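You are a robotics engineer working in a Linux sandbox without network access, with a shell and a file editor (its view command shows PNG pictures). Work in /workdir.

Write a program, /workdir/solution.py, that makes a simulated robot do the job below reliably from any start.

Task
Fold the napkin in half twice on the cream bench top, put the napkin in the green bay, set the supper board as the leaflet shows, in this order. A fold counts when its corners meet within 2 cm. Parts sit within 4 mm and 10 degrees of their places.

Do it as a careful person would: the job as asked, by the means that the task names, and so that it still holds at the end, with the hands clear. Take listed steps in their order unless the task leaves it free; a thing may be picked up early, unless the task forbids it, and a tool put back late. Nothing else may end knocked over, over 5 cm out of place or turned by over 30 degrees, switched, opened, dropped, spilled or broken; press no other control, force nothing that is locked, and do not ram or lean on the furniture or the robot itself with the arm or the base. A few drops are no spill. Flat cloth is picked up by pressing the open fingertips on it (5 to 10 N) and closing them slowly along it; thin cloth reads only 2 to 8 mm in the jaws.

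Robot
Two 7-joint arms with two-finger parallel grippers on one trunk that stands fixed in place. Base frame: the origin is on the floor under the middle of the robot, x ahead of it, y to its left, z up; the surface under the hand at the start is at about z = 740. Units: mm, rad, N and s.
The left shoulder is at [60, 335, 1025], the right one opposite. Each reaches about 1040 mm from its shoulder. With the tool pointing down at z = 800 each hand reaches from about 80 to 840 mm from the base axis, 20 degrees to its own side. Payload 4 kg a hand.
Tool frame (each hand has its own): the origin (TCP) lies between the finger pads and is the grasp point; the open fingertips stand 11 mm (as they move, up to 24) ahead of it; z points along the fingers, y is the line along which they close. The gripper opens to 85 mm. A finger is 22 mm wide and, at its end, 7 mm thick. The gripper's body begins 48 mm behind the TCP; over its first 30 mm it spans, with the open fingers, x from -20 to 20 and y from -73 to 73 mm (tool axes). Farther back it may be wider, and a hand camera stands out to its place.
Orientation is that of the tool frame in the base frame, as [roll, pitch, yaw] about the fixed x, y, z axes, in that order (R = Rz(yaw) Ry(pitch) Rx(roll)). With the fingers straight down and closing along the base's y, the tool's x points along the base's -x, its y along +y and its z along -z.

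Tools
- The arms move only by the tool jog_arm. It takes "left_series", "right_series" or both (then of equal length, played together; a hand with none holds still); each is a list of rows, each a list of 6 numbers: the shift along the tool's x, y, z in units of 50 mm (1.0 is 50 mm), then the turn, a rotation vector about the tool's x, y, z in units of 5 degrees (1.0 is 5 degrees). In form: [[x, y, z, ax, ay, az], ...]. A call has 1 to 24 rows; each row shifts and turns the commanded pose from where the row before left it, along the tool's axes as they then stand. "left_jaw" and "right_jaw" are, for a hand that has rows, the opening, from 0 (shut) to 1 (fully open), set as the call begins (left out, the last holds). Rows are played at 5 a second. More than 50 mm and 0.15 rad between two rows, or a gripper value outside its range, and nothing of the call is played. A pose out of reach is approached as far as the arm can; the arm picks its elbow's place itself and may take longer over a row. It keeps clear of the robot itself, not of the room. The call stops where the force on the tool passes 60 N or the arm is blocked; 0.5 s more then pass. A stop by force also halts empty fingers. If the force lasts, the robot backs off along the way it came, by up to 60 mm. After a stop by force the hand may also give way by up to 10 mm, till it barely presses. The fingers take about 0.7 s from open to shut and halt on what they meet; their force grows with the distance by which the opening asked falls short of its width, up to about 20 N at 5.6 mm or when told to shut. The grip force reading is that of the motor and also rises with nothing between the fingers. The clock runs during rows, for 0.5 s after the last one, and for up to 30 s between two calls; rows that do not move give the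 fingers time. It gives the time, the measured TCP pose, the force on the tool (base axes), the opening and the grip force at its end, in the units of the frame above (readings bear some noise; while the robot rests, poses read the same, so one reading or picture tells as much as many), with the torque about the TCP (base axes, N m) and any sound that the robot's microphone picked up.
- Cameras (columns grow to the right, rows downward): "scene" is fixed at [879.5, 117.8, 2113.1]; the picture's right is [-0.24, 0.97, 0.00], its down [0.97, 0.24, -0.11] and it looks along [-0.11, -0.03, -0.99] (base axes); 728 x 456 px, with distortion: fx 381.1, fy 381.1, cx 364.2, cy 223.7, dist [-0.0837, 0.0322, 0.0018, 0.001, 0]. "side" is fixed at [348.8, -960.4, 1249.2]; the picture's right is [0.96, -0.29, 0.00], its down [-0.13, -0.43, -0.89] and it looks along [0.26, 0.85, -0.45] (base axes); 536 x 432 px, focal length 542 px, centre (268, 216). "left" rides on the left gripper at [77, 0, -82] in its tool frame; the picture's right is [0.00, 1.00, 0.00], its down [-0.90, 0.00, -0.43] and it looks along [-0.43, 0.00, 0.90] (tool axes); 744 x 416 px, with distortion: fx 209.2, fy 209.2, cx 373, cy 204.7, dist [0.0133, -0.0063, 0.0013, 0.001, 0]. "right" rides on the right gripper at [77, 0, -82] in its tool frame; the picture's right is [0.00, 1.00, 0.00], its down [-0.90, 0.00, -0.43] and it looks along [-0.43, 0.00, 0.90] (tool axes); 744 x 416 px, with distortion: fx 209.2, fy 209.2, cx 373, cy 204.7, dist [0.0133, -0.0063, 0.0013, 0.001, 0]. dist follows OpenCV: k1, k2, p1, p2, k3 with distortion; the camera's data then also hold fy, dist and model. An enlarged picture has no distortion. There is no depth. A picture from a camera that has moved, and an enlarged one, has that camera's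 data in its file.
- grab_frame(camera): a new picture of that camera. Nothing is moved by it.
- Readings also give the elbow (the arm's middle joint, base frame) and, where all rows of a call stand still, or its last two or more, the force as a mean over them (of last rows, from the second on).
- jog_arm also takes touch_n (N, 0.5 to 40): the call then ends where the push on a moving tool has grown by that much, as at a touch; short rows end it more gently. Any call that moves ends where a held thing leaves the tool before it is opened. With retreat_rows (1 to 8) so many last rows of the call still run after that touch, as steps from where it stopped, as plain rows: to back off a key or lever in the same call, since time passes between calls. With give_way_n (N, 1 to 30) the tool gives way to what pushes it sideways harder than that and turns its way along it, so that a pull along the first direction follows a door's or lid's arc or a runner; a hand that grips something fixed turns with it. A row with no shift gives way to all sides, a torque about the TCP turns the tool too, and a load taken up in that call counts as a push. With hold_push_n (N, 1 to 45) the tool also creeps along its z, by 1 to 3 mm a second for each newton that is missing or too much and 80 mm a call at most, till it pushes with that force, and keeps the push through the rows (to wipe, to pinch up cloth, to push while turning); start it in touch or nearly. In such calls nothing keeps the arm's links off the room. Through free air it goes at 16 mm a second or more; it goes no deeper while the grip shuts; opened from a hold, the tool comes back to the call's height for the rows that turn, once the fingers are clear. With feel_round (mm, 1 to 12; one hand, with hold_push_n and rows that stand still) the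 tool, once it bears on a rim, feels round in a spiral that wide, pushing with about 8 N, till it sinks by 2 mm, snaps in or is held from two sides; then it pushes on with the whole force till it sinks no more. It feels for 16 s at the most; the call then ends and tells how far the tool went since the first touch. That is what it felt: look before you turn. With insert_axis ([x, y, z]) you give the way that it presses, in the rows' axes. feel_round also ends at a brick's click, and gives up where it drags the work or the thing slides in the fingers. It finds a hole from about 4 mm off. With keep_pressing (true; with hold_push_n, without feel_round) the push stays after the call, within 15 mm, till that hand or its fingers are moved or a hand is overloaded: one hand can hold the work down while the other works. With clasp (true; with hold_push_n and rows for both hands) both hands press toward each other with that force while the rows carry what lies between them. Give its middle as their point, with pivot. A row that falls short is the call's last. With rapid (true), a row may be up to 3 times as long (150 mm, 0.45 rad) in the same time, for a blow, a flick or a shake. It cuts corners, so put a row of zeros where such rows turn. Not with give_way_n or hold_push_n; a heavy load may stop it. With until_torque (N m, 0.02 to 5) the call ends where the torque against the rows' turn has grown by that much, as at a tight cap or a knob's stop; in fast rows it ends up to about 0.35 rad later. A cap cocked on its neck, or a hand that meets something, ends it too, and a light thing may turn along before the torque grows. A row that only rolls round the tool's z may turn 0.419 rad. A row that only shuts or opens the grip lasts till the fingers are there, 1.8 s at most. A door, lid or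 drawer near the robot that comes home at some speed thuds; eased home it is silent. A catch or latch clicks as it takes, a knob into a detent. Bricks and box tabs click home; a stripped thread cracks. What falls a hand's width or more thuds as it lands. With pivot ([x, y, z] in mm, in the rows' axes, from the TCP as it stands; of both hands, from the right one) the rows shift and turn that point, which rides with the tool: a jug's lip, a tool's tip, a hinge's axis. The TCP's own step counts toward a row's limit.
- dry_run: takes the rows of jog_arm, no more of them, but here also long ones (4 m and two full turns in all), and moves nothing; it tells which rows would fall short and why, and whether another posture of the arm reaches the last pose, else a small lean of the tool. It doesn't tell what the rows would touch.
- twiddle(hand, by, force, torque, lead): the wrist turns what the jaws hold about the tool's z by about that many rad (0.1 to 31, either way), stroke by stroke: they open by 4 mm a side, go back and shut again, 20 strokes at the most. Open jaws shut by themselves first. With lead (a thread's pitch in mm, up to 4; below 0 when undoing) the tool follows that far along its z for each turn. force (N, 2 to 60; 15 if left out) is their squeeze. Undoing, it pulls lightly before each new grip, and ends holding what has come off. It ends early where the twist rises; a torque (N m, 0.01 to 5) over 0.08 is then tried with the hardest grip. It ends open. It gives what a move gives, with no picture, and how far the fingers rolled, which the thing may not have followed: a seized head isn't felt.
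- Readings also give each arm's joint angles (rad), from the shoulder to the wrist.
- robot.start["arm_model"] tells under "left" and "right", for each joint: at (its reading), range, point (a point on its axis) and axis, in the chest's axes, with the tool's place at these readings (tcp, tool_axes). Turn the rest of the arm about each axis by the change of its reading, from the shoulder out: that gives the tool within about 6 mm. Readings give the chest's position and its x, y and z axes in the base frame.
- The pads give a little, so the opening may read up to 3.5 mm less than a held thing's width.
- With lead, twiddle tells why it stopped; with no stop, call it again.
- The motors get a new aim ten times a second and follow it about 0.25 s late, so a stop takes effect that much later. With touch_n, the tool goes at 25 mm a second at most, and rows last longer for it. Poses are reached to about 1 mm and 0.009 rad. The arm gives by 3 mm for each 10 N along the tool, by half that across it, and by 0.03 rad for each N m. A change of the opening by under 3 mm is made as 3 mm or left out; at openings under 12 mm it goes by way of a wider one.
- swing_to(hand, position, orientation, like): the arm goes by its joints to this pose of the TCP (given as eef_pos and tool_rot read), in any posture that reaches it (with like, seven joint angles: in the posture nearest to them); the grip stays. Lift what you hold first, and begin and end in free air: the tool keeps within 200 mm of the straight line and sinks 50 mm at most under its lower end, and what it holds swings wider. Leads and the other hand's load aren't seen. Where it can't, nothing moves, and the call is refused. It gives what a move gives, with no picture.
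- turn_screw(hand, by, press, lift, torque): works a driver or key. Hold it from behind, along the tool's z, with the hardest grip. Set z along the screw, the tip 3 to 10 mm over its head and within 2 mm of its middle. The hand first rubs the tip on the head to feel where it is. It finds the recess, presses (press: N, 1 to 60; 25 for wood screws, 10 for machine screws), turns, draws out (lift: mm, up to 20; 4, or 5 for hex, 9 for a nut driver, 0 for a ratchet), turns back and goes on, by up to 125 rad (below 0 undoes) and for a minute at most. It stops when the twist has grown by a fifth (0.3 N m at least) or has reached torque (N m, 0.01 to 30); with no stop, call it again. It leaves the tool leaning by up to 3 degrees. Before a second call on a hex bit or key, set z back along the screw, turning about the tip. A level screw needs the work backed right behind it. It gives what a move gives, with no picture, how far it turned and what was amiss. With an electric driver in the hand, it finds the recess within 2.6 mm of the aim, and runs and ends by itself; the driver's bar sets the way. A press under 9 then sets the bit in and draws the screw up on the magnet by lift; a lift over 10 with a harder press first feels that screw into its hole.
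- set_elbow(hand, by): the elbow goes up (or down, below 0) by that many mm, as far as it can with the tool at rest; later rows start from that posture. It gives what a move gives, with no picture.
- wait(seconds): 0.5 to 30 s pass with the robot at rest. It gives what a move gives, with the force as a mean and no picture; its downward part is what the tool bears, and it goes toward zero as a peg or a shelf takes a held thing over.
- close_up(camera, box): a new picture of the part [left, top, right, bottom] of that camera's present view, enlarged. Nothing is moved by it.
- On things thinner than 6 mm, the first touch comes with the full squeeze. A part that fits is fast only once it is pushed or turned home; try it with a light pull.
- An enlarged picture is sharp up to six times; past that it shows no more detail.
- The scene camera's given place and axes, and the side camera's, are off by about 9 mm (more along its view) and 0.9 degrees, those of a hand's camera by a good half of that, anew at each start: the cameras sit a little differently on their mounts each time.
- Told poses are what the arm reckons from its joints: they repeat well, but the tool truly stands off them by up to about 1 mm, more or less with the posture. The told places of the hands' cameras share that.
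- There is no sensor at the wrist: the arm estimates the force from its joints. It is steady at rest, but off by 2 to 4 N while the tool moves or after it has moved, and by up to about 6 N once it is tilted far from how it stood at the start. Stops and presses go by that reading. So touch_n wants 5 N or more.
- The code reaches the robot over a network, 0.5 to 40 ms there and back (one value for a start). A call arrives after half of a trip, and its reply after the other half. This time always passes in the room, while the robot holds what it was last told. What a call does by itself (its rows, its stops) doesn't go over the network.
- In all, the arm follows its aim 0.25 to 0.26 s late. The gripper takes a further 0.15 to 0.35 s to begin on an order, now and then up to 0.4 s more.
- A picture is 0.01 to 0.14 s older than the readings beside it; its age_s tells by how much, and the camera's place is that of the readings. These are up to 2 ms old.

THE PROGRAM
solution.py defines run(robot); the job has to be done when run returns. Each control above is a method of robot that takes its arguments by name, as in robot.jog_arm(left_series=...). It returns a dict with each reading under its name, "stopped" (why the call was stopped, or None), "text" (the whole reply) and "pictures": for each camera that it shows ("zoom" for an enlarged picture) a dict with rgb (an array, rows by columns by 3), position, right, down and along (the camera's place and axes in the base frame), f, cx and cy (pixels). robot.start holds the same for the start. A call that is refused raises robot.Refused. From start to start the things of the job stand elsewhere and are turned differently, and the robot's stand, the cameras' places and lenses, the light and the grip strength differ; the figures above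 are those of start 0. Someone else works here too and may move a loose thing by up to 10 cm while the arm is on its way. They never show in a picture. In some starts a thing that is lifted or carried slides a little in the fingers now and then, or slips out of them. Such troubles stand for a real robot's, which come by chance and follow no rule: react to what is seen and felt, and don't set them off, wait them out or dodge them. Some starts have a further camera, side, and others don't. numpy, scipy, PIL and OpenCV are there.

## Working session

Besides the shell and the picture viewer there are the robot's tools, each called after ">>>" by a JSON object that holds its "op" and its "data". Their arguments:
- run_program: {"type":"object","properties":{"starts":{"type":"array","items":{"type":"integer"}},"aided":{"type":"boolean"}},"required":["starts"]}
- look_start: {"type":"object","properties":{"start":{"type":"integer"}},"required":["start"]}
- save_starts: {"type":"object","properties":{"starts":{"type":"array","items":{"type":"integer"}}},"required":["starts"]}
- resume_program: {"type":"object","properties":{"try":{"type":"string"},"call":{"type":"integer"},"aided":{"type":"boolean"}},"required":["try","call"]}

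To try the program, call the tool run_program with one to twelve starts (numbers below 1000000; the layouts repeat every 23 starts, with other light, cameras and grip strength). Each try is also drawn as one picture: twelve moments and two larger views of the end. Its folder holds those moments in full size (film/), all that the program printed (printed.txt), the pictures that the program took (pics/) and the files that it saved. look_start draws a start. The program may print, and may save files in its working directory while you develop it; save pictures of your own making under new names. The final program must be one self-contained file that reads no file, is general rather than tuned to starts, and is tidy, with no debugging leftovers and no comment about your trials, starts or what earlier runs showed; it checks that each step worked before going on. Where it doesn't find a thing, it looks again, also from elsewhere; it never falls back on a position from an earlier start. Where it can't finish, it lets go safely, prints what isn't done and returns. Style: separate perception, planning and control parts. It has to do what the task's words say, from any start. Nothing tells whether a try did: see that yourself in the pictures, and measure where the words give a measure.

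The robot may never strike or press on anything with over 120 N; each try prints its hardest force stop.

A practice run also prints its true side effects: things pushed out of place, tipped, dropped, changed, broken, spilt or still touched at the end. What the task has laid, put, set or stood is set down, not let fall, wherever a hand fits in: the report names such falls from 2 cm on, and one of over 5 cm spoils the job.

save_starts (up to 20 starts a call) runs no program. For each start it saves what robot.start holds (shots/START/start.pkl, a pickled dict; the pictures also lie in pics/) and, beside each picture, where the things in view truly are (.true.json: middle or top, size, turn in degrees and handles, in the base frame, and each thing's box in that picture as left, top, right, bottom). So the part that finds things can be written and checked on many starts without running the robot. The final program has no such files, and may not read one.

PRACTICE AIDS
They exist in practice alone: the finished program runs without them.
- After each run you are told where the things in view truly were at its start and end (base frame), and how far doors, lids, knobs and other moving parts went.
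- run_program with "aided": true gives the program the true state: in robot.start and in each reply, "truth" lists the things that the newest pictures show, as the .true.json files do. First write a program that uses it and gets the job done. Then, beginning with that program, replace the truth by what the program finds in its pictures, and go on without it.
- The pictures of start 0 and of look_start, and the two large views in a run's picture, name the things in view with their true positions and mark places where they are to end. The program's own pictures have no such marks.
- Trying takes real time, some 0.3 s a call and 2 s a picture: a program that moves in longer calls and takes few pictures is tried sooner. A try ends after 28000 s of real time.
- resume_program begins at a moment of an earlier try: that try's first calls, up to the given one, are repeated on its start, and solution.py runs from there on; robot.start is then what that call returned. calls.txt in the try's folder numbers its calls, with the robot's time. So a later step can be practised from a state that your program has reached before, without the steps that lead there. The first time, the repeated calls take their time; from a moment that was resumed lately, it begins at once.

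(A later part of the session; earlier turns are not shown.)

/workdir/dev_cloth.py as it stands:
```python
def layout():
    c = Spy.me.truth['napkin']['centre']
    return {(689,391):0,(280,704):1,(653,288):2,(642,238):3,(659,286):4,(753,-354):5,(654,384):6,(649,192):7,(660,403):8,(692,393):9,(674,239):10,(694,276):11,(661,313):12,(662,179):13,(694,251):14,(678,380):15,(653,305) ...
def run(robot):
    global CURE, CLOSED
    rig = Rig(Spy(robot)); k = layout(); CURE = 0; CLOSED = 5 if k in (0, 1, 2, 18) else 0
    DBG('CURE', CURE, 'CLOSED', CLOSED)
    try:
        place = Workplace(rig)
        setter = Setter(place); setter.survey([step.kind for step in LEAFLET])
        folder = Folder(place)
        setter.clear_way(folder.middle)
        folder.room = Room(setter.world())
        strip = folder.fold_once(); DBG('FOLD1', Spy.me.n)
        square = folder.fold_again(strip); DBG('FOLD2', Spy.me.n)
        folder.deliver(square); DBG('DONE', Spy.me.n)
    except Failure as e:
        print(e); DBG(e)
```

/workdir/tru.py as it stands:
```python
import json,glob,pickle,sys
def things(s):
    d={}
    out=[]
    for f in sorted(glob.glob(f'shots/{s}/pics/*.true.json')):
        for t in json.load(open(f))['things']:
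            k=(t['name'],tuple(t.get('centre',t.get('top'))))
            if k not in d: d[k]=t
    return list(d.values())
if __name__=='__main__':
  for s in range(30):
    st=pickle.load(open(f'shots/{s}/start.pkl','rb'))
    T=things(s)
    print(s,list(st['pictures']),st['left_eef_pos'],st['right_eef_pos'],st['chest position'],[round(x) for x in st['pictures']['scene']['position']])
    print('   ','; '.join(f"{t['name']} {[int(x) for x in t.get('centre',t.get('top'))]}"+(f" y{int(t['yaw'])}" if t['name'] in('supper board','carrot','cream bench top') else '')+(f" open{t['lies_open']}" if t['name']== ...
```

View /workdir/v/m.png

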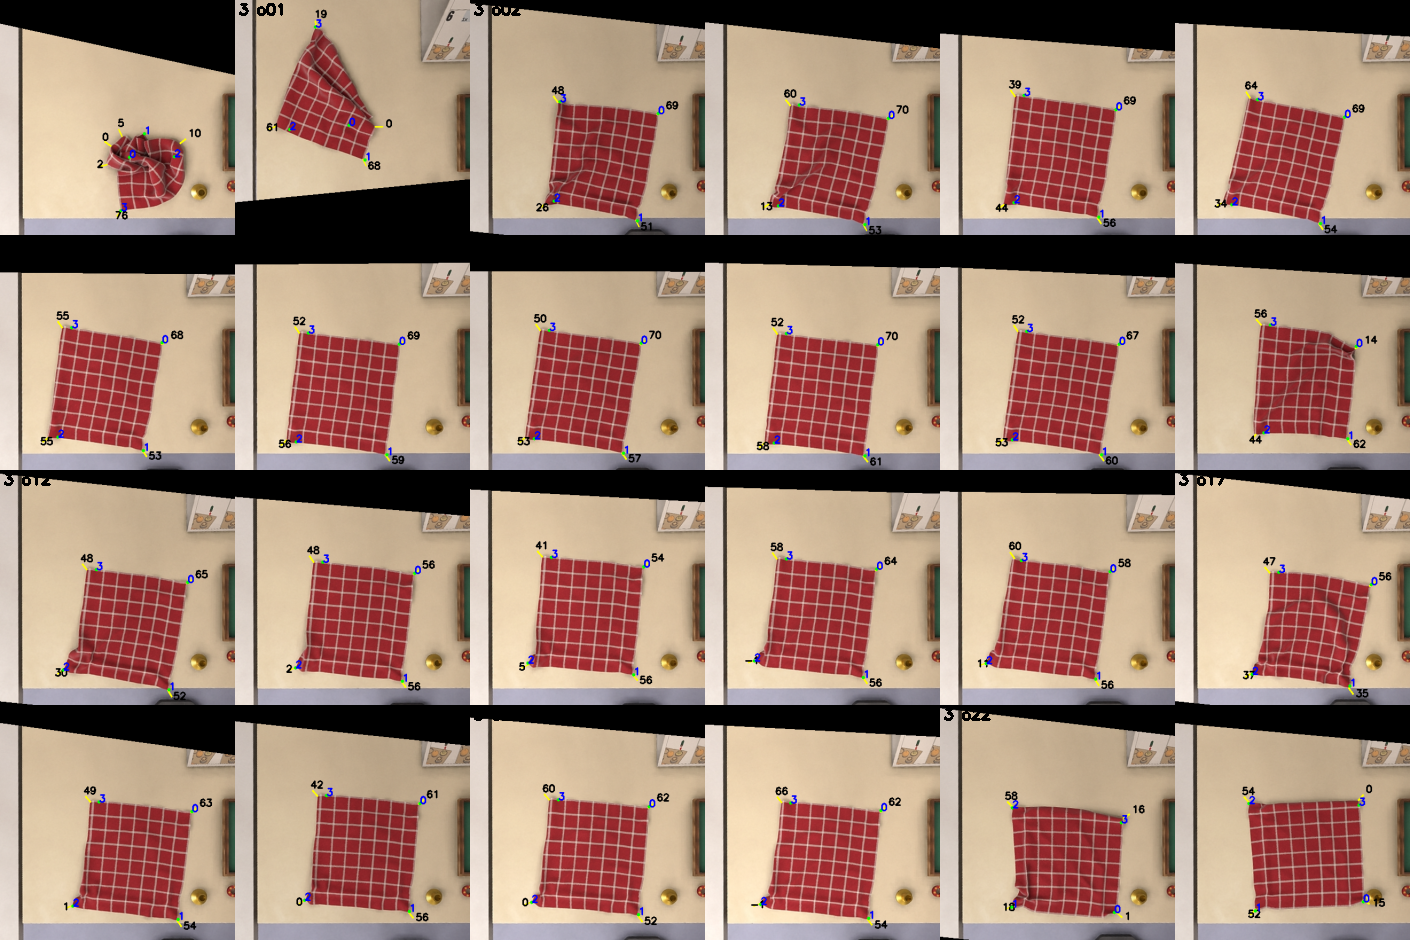

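```bash
cd /workdir
python3 - <<'E'
import glob,cv2,numpy as np
rows=[]
for d in sorted(glob.glob('runs/050_start*')):
    fs=sorted(glob.glob(d+'/o*.png'))[1:9]; ims=[cv2.resize(cv2.imread(f),(190,190),interpolation=cv2.INTER_AREA) for f in fs]
    while len(ims)<8: ims.append(ims[0]*0)
    cv2.putText(ims[0],d.split('start')[1],(3,14),0,.5,(0,0,0),2); rows.append(np.hstack(ims))
cv2.imwrite('v/m.png',np.vstack(rows))
E
```

```text
(no output)
```

View /workdir/v/m.png

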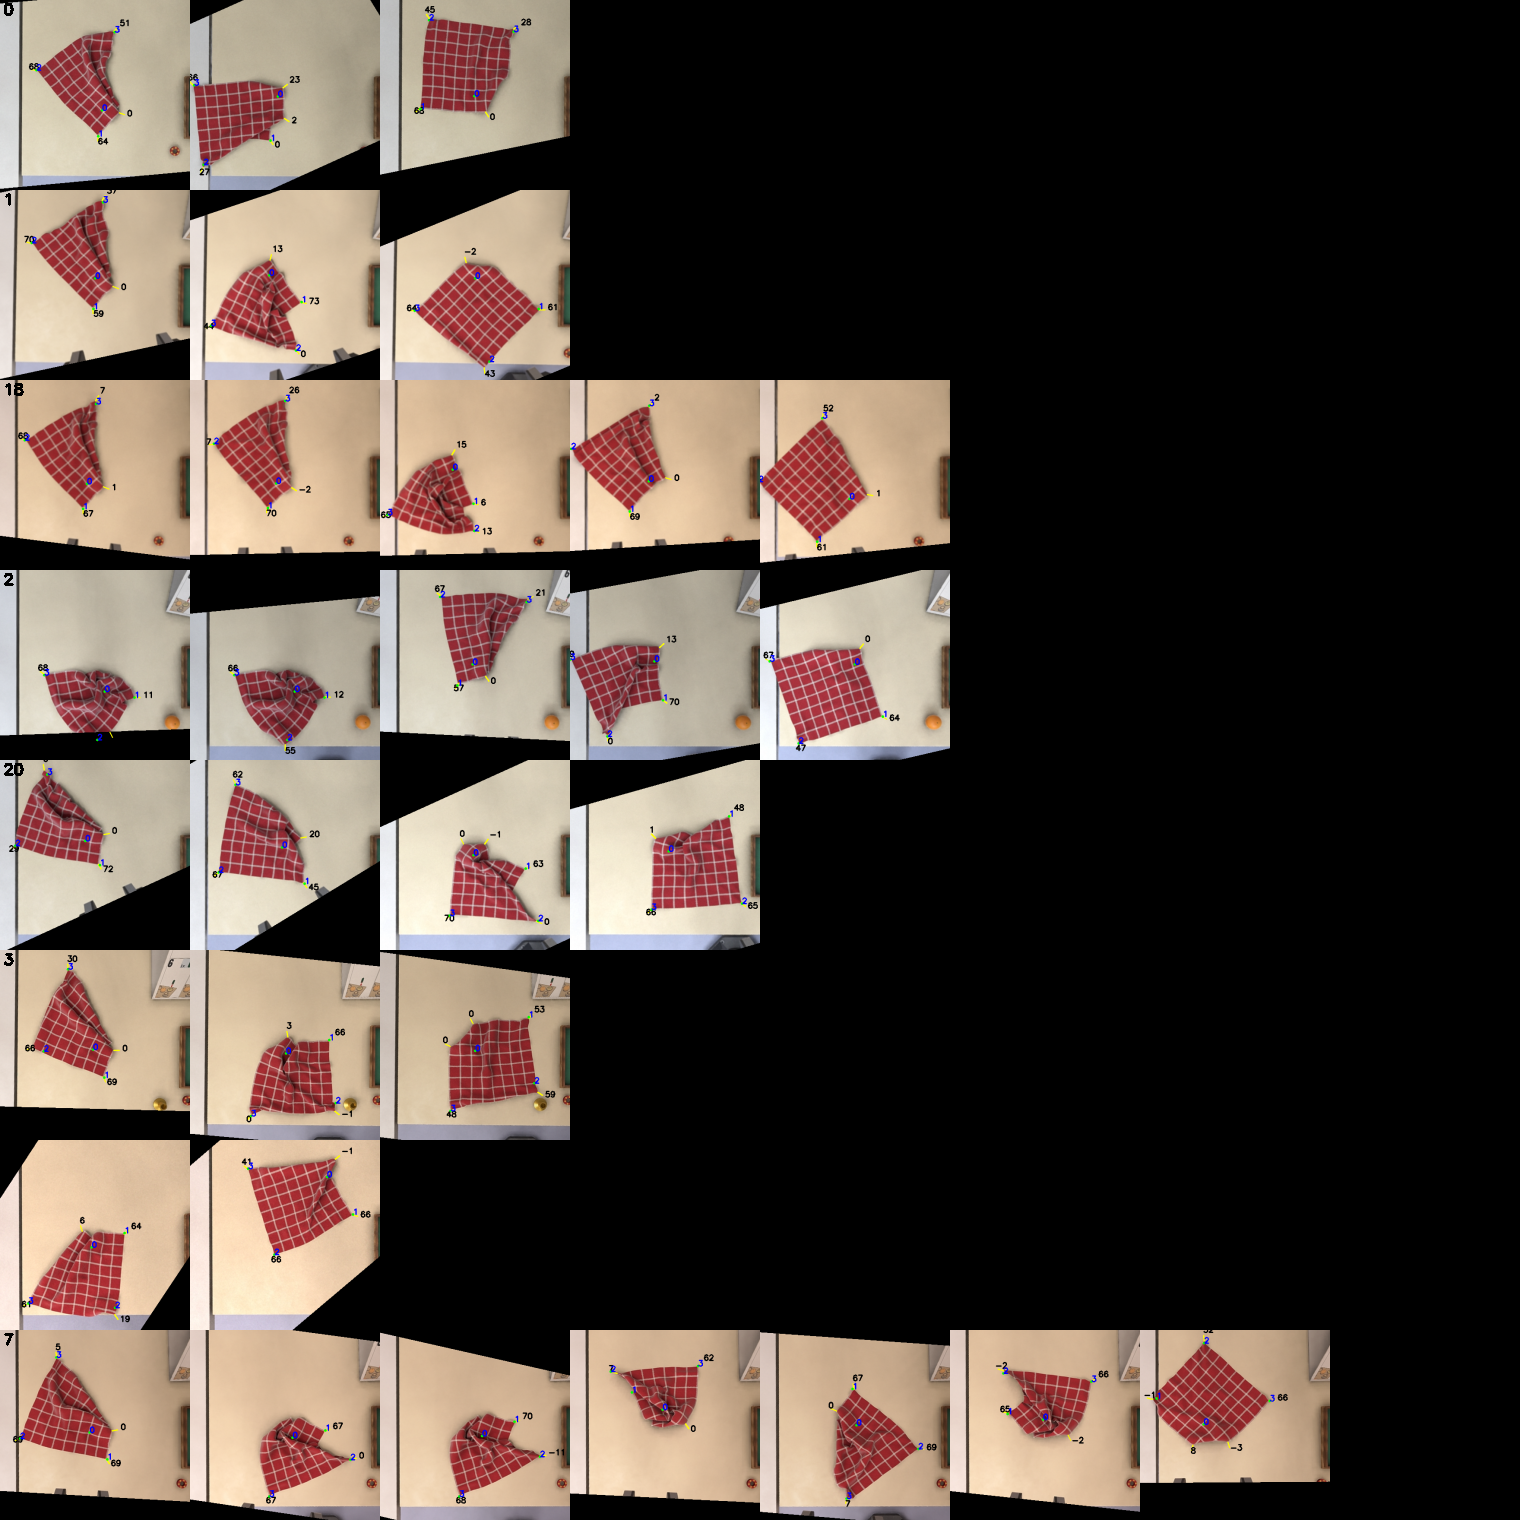

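```bash
cd /workdir; for s in 1 20; do grep -e berth -e lay -e STOP runs/051_start$s/log.txt | sed -e 's/  */ /g' | cut -c1-110 | head -6; done; grep -h -A1 -e FOLD1 runs/051*/log.txt | head -0; for s in 0 5 7 18 2; do grep -B1 -e FOLD1 -e FOLD2 -e DONE runs/051_start$s/log.txt | grep '^o' | sed -e 's/.*|//' ; echo; done; cat t25.py | head -60
python3 - <<'E'
import sys; sys.path.insert(0,'.')
import numpy as np, json, glob
from tru import things
for s in range(23):
    T=things(s); T=list(T.values()) if isinstance(T,dict) else T
    b=[t for t in T if t['name']=='cream bench top'][0]; a=np.radians(b['yaw']+90); R=np.array([[np.cos(a),-np.sin(a)],[np.sin(a),np.cos(a)]])
    L=sorted([((np.array(t.get('centre',t.get('top'))[:2])-b['top'][:2])@R).round().astype(int).tolist()+[t['name'][:9]] for t in T if t['name'] not in('cream bench top','napkin','green bay','supper board') and ('centre' in t)],key=lambda q:-q[1])
    print(s,L[:2],end=' | ')
E
```

```text
 lay [-172.5 244.5] -180 run 210 1.83
 lay [-172.5 244.5] -180 run 210 1.83
 lay [-172.5 244.5] -180 run 210 1.83
 lay [-172.5 244.5] -180 run 210 1.83
 lay [-172.5 244.5] -180 run 210 1.83
 berth [-135.8 265.4] 32 shift 146 turn 28 [40.1 -0. ] 1.11
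 STOP 49 row 19 (left hand): the held thing left the tool; the commanded pose is now the meas
 lay [-172.5 244.5] -172 run 170 2.21
 lay [-172.5 244.5] -172 run 170 2.21
 berth [-151.1 210.5] 33 shift 216 turn 23 [38.7 -0. ] 1.73
 berth [-165.5 201.6] 33 shift 221 turn 17 [34.4 -0. ] 1.68
 berth [-151. 208.1] 33 shift 213 turn 14 [37.2 -0. ] 1.6
 -169,90,1 -200,96,1 -50,371,4 -41,377,9 10:32 32:12
 -221,316,1 -246,259,0 -255,280,6 -251,288,16 10:62 20:50 21:24 30:44 31:33 32:13
 -21,-26,13 -93,12,12 -74,-9,15 -60,-14,21 20:56 21:28 30:42 31:43 32:16

 -221,362,8 31,181,2 28,172,2 -229,356,1 21:9 30:12
 -93,275,7 -132,261,1 -140,268,1 -116,280,1 10:42 20:48 21:11 30:24 31:25 32:28
 -15,-12,19 -50,-29,12 -50,-23,13 -37,-8,13 10:39 20:37 21:6 30:23 31:25 32:20

 -133,69,1 -154,90,0 -98,383,1 -95,381,3 10:30 32:4

 -54,236,1 -244,392,14 -137,531,12 -70,475,4 
 -224,346,1 -183,268,15 -184,474,4 -156,470,1 32:28
 -121,-38,14 -211,-90,38 -48,10,14 -25,0,16 32:26

 -113,124,5 -130,129,1 -53,433,2 -50,428,1 10:18 32:6
 -102,349,1 -139,348,1 -119,363,1 -117,361,1 10:37 20:22 21:25 30:19 31:26 32:3
 -19,-15,13 -54,-2,12 -37,0,14 -37,-4,15 10:38 20:24 21:17 30:21 31:18 32:5

# mock run: kinematic robot, recorded or synthetic looks.  t25.py run_dir first_look last_look
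import sys,re,os,glob,json,pickle,time
os.chdir('/workdir'); src=open('solution.py').read().replace("open('log.txt', 'w')","sys.stdout")
exec(compile(src,'solution.py','exec'))
from tru import things
def SNAPC(*a): return ''
def PEEK(*a): return ''
SIDEV=TIPV=PEEK
true_corners=lambda: np.zeros((4,3))
CURE=CLOSED=0
def pic(path):
    j=json.load(open(path.replace('.png','.json'))); j['rgb']=cv2.imread(path)[:,:,::-1].copy(); return j
class Bot:
    Refused=KeyError
    def __init__(s,st): s.start=st; s.r={k:v for k,v in st.items() if k!='pictures'}; s.r['stopped']=None; s.worst=0
    def jog_arm(s,**k):
        r=s.r=dict(s.r)
        for h in HANDS:
            if h+'_series' not in k: continue
            P=Pose(np.array(r[h+'_eef_pos'],float),Rotation.from_euler('xyz',r[h+'_tool_rot']).as_matrix())
            for row in k[h+'_series']:
                assert norm(row[:3])<=1.001 and norm(row[3:])*np.radians(5)<=.1501,row
                Q=P@Pose(np.array(row[:3])*50,rot(np.radians(5)*np.array(row[3:])))
                if k.get('touch_n') and Q.out([0,0,22])[2]<TOP+3: break
                P=Q; st=ARMS[h].stretch(P)
                if st>735: print('   !! stretch',h,round(st),BENCH.into(P.p))
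            r[h+'_eef_pos']=P.p.tolist(); r[h+'_tool_rot']=Rotation.from_matrix(P.R).as_euler('xyz').tolist()
            if h+'_jaw' in k: r[h+'_width']=max(2.1,85*k[h+'_jaw'])
        return r
class Fake:
    red,yellow='r','y'
    def __init__(s,fr,hx,hy): s.fr,s.h=fr,(hx,hy)
    def sample(s,im,pts):
        l=s.fr.into(pts)[...,:2]; ins=(np.abs(l)<s.h).all(-1); line=(np.abs(wrap(l,39.))<2.5).any(-1)&(np.abs(l)<np.array(s.h)-8).all(-1)
        return np.where(ins&~line,1.,.05).astype(np.float32) if im=='r' else np.where(ins,0.,.2).astype(np.float32)
d=sys.argv[1]; s=int(d.split('start')[1]); T=things(s); g=lambda n:[t for t in T if t['name']==n]
st=pickle.load(open(f'shots/{s}/start.pkl','rb'))
b=g('cream bench top')[0]; BENCH=bench=Pose.level(b['top'],np.radians(b['yaw']+90))
bd=g('green bay')[0]; board=Pose.level(bd['top'],np.radians(bd['yaw'])); board=board.moved(board.R@[100,0,0])
parts=[Part(k,Pose.level(t['centre'],np.radians(t.get('yaw',0)))) for k in {s.kind for s in LEAFLET} for t in g(k.name)]
parts=[p for p in parts if bench.into(p.pose.p)[1]<70 or p.kind.name!='candle ring']
L=[l for l in open(f'runs/{d}/log.txt') if re.match(r'o\d\d ',l)]; F=sorted(glob.glob(f'runs/{d}/pics/*_zoom.png'))[-len(L):]
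LOOKS=list(zip(L,F))[int(sys.argv[2]):int(sys.argv[3])+1]
class Place: pass
place=Place(); place.bench,place.board=bench,board; place.rig=Rig(Spy(Bot(st))); ARMS=place.rig.arms
state={}
class Mock(Folder):
    def find(s): return np.array(g('napkin')[0]['centre'])
    def look(s,height=2.,distances=(),hand=None):
        if LOOKS:
            l,f=LOOKS.pop(0); C=bench.out(np.array([[float(x) for x in w.split(',')] for w in l.split('|')[1].split()[:4]])); print(l[:3])
            v=View(pic(f),np.zeros(6),(0,0)); pts=grid(Pose.level(bench.out([100,400,0]),0),150,150,10); r=v.sample(v.red,pts); y=v.sample(v.yellow,pts); ok=r<np.nanpercentile(r,30)
            v=View(pic(f),np.zeros(6),(np.nanmedian(r[ok])-0.05,np.nanmedian(y[ok])-0.2)); s.cloth=Cloth(v,Pose.level(C.mean(0),bench.yaw,2),380)
        else:
            fr=state.setdefault('fr',Pose.level(bench.out([-170,300,0]),bench.yaw)); s.cloth=Cloth(Fake(fr,*state.setdefault('h',[154,154])),Pose.level(fr.p,bench.yaw,height),380)
        s.middle=s.cloth.middle; return s.cloth
    def draw(s,pulls):
        super().draw(pulls)
        if len(pulls)==2: state['fr']=Pose.level(s.middle+27*unit(sum(toward(p.headings[-1]) for p in pulls.values())),pulls['left'].headings[-1]+np.pi/4)
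    def shove(s,a,b,*k,**kk):
0 [[-261, 67, 'candle ri'], [-284, -27, 'candle ho']] | 1 [[-308, -4, 'candle ri'], [-267, -76, 'candle ho']] | 2 [[-152, 82, 'candle ri'], [-264, 74, 'clementin']] | 3 [[-275, 102, 'candle ho'], [-260, 7, 'candle ri']] | 4 [[-164, 92, 'candle ri'], [-265, 88, 'mince pie']] | 5 [[-286, 50, 'candle ri'], [-289, -64, 'candle ho']] | 6 [[-265, 91, 'candle ho'], [-291, -111, 'candle ri']] | 7 [[-270, 35, 'candle ri'], [-316, -29, 'candle ho']] | 8 [[-283, 32, 'candle ho'], [-312, -61, 'candle ri']] | 9 [[-235, 85, 'candle ri'], [-296, -63, 'candle ho']] | 10 [[-306, 36, 'candle ri'], [-278, -45, 'candle ho']] | 11 [[-280, -8, 'candle ri'], [-258, -87, 'candle ho']] | 12 [[-303, 19, 'candle ri'], [-298, -68, 'candle ho']] | 13 [[-324, 51, 'candle ri'], [-314, -86, 'candle ho']] | 14 [[-321, 65, 'candle ri'], [-286, -61, 'candle ho']] | 15 [[-278, 102, 'candle ri'], [-259, -43, 'candle ho']] | 16 [[-263, 53, 'candle ri'], [-268, -25, 'candle ho']] | 17 [[-268, 59, 'clementin'], [-275, -33, 'candle ho']] | 18 [[-295, 110, 'candle ri'], [-295, -83, 'candle ho']] | 19 [[-238, 102, 'candle ri'], [-281, -42, 'candle ho']] | 20 [[-266, -62, 'candle ho'], [-325, -104, 'candle ri']] | 21 [[-294, -6, 'candle ri'], [-293, -82, 'candle ho']] | 22 [[-263, 88, 'candle ri'], [-294, -12, 'candle ho']] | 
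```

```bash
cd /workdir; wc -l src/*.py devlib.py dev_cloth.py e72.py
```

```text
   116 src/1_geometry.py
   122 src/2_things.py
   425 src/3_perception.py
   161 src/4_perception_cloth.py
   190 src/5_planning.py
   362 src/6_planning_cloth.py
   213 src/7_control.py
   327 src/8_job_board.py
   213 src/9_job_cloth.py
    89 devlib.py
    18 dev_cloth.py
    24 e72.py
  2260 total
```

```bash
cd /workdir; cat src/1_geometry.py src/2_things.py
```

```text
"""Folds a napkin twice, lays it in the green bay and sets the supper board.

Parts of this file: geometry, knowledge of the things, perception, planning, control, the job.
Lengths are in mm and angles in rad. Heights named z count from the floor, others from the bench.
"""
from dataclasses import dataclass, replace
from itertools import combinations, product

import cv2
import numpy as np
from scipy.optimize import least_squares
from scipy.spatial.transform import Rotation

# ======================================================================================
# Geometry
# ======================================================================================

TOP = 740.0
UP = np.array([0.0, 0.0, 1.0])
HANDS = ("left", "right")


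class Failure(Exception):
    """A step could not be done."""


def other(hand):
    return HANDS[1 - HANDS.index(hand)]


def rot(vector):
    return Rotation.from_rotvec(vector).as_matrix()


def rotvec(matrix):
    return Rotation.from_matrix(matrix).as_rotvec()


def spin(angle):
    return rot(UP * angle)


def norm(vector):
    return float(np.linalg.norm(vector))


def unit(vector):
    return np.asarray(vector, float) / max(norm(vector), 1e-9)


def wrap(angle, period=2 * np.pi):
    return (angle + period / 2) % period - period / 2


def bearing(vector):
    vector = np.asarray(vector, float)
    return np.arctan2(vector[..., 1], vector[..., 0])


def toward(angle):
    return np.stack([np.cos(angle), np.sin(angle), 0.0 * angle], -1)


def flat(vector):
    return np.array([vector[0], vector[1], 0.0])


def above(point, height=0.0):
    """The point at this height over the bench top."""
    return np.array([point[0], point[1], TOP + height])


@dataclass
class Pose:
    """A place and a set of axes (as columns)."""
    p: np.ndarray
    R: np.ndarray

    @staticmethod
    def level(point, yaw, height=0.0):
        return Pose(above(point, height), spin(yaw))

    @property
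    def yaw(self):
        return bearing(self.R[:, 0])

    def out(self, local):
        return np.asarray(local, float) @ self.R.T + self.p

    def into(self, points):
        return (np.asarray(points, float) - self.p) @ self.R

    def __matmul__(self, other):
        return Pose(self.out(other.p), self.R @ other.R)

    def inverse(self):
        return Pose(-self.p @ self.R, self.R.T)

    def moved(self, shift):
        return Pose(self.p + shift, self.R)

    def raised(self, height):
        return self.moved(UP * height)

    def blend(self, other, share):
        return Pose(self.p + share * (other.p - self.p),
                    self.R @ rot(share * rotvec(self.R.T @ other.R)))


def lathe(profile, count=48):
    """Points on a solid of revolution about z, from its (radius, height) profile."""
    angle = np.linspace(0, 2 * np.pi, count, endpoint=False)
    return np.vstack([np.c_[r * np.cos(angle), r * np.sin(angle), np.full(count, h)]
                      for r, h in profile])


# ======================================================================================
# Knowledge of the things
# ======================================================================================

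BENCH_SIZE = (690.0, 1190.0)
BENCH_COLOUR = (0.09, 0.13)

SIDE = 314.0        # of the napkin
DIAGONAL = SIDE * np.sqrt(2)
INSET = 33.0        # how far within a corner it is pinched

# The board's x runs from the bay to the seats, its y away from the carrot's slot.
BOARD_HALF = (205.0, 108.0)
DECK = 12.0
RIM = 4.0
BAY_MIDDLE = (-100.0, 0.0, DECK)
BAY_HALF = 96.5
BAY_WALL = 26.0
SEAT_RINGS = ((50, 68, 24.3), (160, 68, 23.3), (105, 35, 16.8), (50, -12, 23.3), (160, -12, 23.3))
SLOT = (105, -78, 60.0, 15.5)
SOCKET_FLOOR = 18.0
SOCKET_TOP = 34.0


@dataclass(frozen=True, eq=False)
class Kind:
    """A sort of loose part. Its frame stands on the surface under it, with z up."""
    name: str
    colour: str
    pieces: tuple               # convex sets of points whose outlines show; the first has the colour
    radius: float
    height: float
    grip_width: float = 0.0
    grip_height: float = 0.0    # how far down the fingertips go
    fill: tuple = (0.7, 1.0)    # least and greatest share of the first piece that has the colour
    gap: float = 3.0            # how far apart the scraps of that colour lie
    proof: float = 0.45         # the share of its outlines that a picture has to bear out
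    period: float = 0.0         # the turn after which it looks the same; 0 if any turn will do
    star: tuple = ()            # radius, height and bearing of a point of its stars


def turned(*profiles):
    return tuple(lathe(profile) for profile in profiles)


def carrot_points():
    """The carrot on its side, pointing along x, about the middle of its length."""
    points = lathe(((7.0, -54.5), (13.0, -47.5), (6.1, 49.0), (2.6, 54.5)))
    return points[:, [2, 0, 1]] @ rot([0, 0.072, 0]).T + [0, 0, 9.3]


CLEMENTINE = Kind("clementine", "orange",
                  turned([(24 * np.cos(t), 19.3 + 21.3 * np.sin(t)) for t in np.linspace(-1.2, 1.3, 21)]),
                  24.5, 40, 49, 11, proof=0.3)
PIE = Kind("mince pie", "filling", turned([(20.6, 22.7)], [(27, 18), (27.3, 19.7), (26.3, 20.4)]),
           27.5, 23, 55, 8, fill=(0.25, 0.8), gap=7, period=2 * np.pi / 5, star=(14.5, 23, np.pi / 2))
CARROT = Kind("carrot", "orange", (carrot_points(),), 13, 26, 21, 4, period=2 * np.pi)
HOLDER = Kind("candle holder", "gold",
              turned([(22.2, 0.5), (22.2, 4.8), (11.8, 33.8)], [(11.8, 33.8)], [(8.2, 33.8)],
                     [(11.8, 17.7), (11.8, 33.8)]),
              22.5, SOCKET_TOP, 24, 14, fill=(0.5, 1.0), proof=0.25)
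CANDLE = Kind("candle", "green", turned([(7.8, 0.3), (7.8, 45.6), (3.2, 51.6)]), 8, 58, 16, 25, proof=0.25)
RING = Kind("candle ring", "red", turned([(15.7, 0), (15.7, 8.8)], [(8.6, 8.8)]),
            16, 9, 32, 1.5, fill=(0.25, 0.88), gap=9, period=np.pi / 3, star=(12.3, 9, 0))
BOTTLE = Kind("milk bottle", "red",
              turned([(15.2, 81.5), (15.2, 90.7), (14.2, 91.7)], [(23.3, 0), (23.3, 55.6)]),
              23.5, 92, 31, 74, fill=(0.88, 1.0))
REST = Kind("candle rest", "brown", turned([(20, 0), (20, 16)], [(8.5, 16)]), 20, 16, fill=(0.6, 1.0))
KINDS = (CLEMENTINE, PIE, CARROT, HOLDER, CANDLE, RING, BOTTLE, REST)


@dataclass(frozen=True, eq=False)
class Step:
    """A part and where it goes, in the board's frame."""
    kind: Kind
    seat: tuple
    sink: float = RIM       # how deep it sinks into its seat
    play: float = 1.5       # how far to try to each side if it meets the rim
    stacked: bool = False   # whether it goes on the part before it
    turn: float = 0.0

    def pose(self, board):
        return board @ Pose(np.array(self.seat, float), spin(self.turn))


LEAFLET = (Step(CLEMENTINE, (105, 35, DECK)),
           Step(PIE, (50, -12, DECK)),
           Step(PIE, (160, -12, DECK)),
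           Step(CARROT, (105, -78, DECK), play=0),
           Step(HOLDER, (160, 68, DECK)),
           Step(CANDLE, (160, 68, DECK + SOCKET_FLOOR), SOCKET_TOP - SOCKET_FLOOR, 0.8, True),
           Step(RING, (160, 68, DECK + SOCKET_TOP), SOCKET_FLOOR + CANDLE.height - SOCKET_TOP, 0.9, True),
           Step(BOTTLE, (50, 68, DECK)))


@dataclass(eq=False)
class Part:
    kind: Kind
    pose: Pose
    support: float = 0.0    # the share of its outlines that the picture bears out


def same_spot(part, second):
    return norm(flat(part.pose.p - second.pose.p)) < 0.8 * (part.kind.radius + second.kind.radius)


def footprint(kind):
    """Points round the underside of a part."""
    return kind.pieces[0][::6] if kind is CARROT else lathe(((kind.radius, 0),), 12)


def closing_steps(kind):
    """The openings by which the fingers close on a part; a pie takes only a slow, light squeeze."""
    return (58.0, 54.5, 51.2, 48.0) if kind is PIE else (kind.grip_width - 10,)


def squeezed(kind, axis, width):
    """The shape of a part between fingers that close along this axis: a pie gives, the others don't."""
    give = max(0.0, 1 - (width + 1.5) / kind.grip_width) if kind is PIE else 0.0
    return replace(kind, pieces=tuple(piece - give * np.outer(piece @ axis, axis) for piece in kind.pieces))
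```

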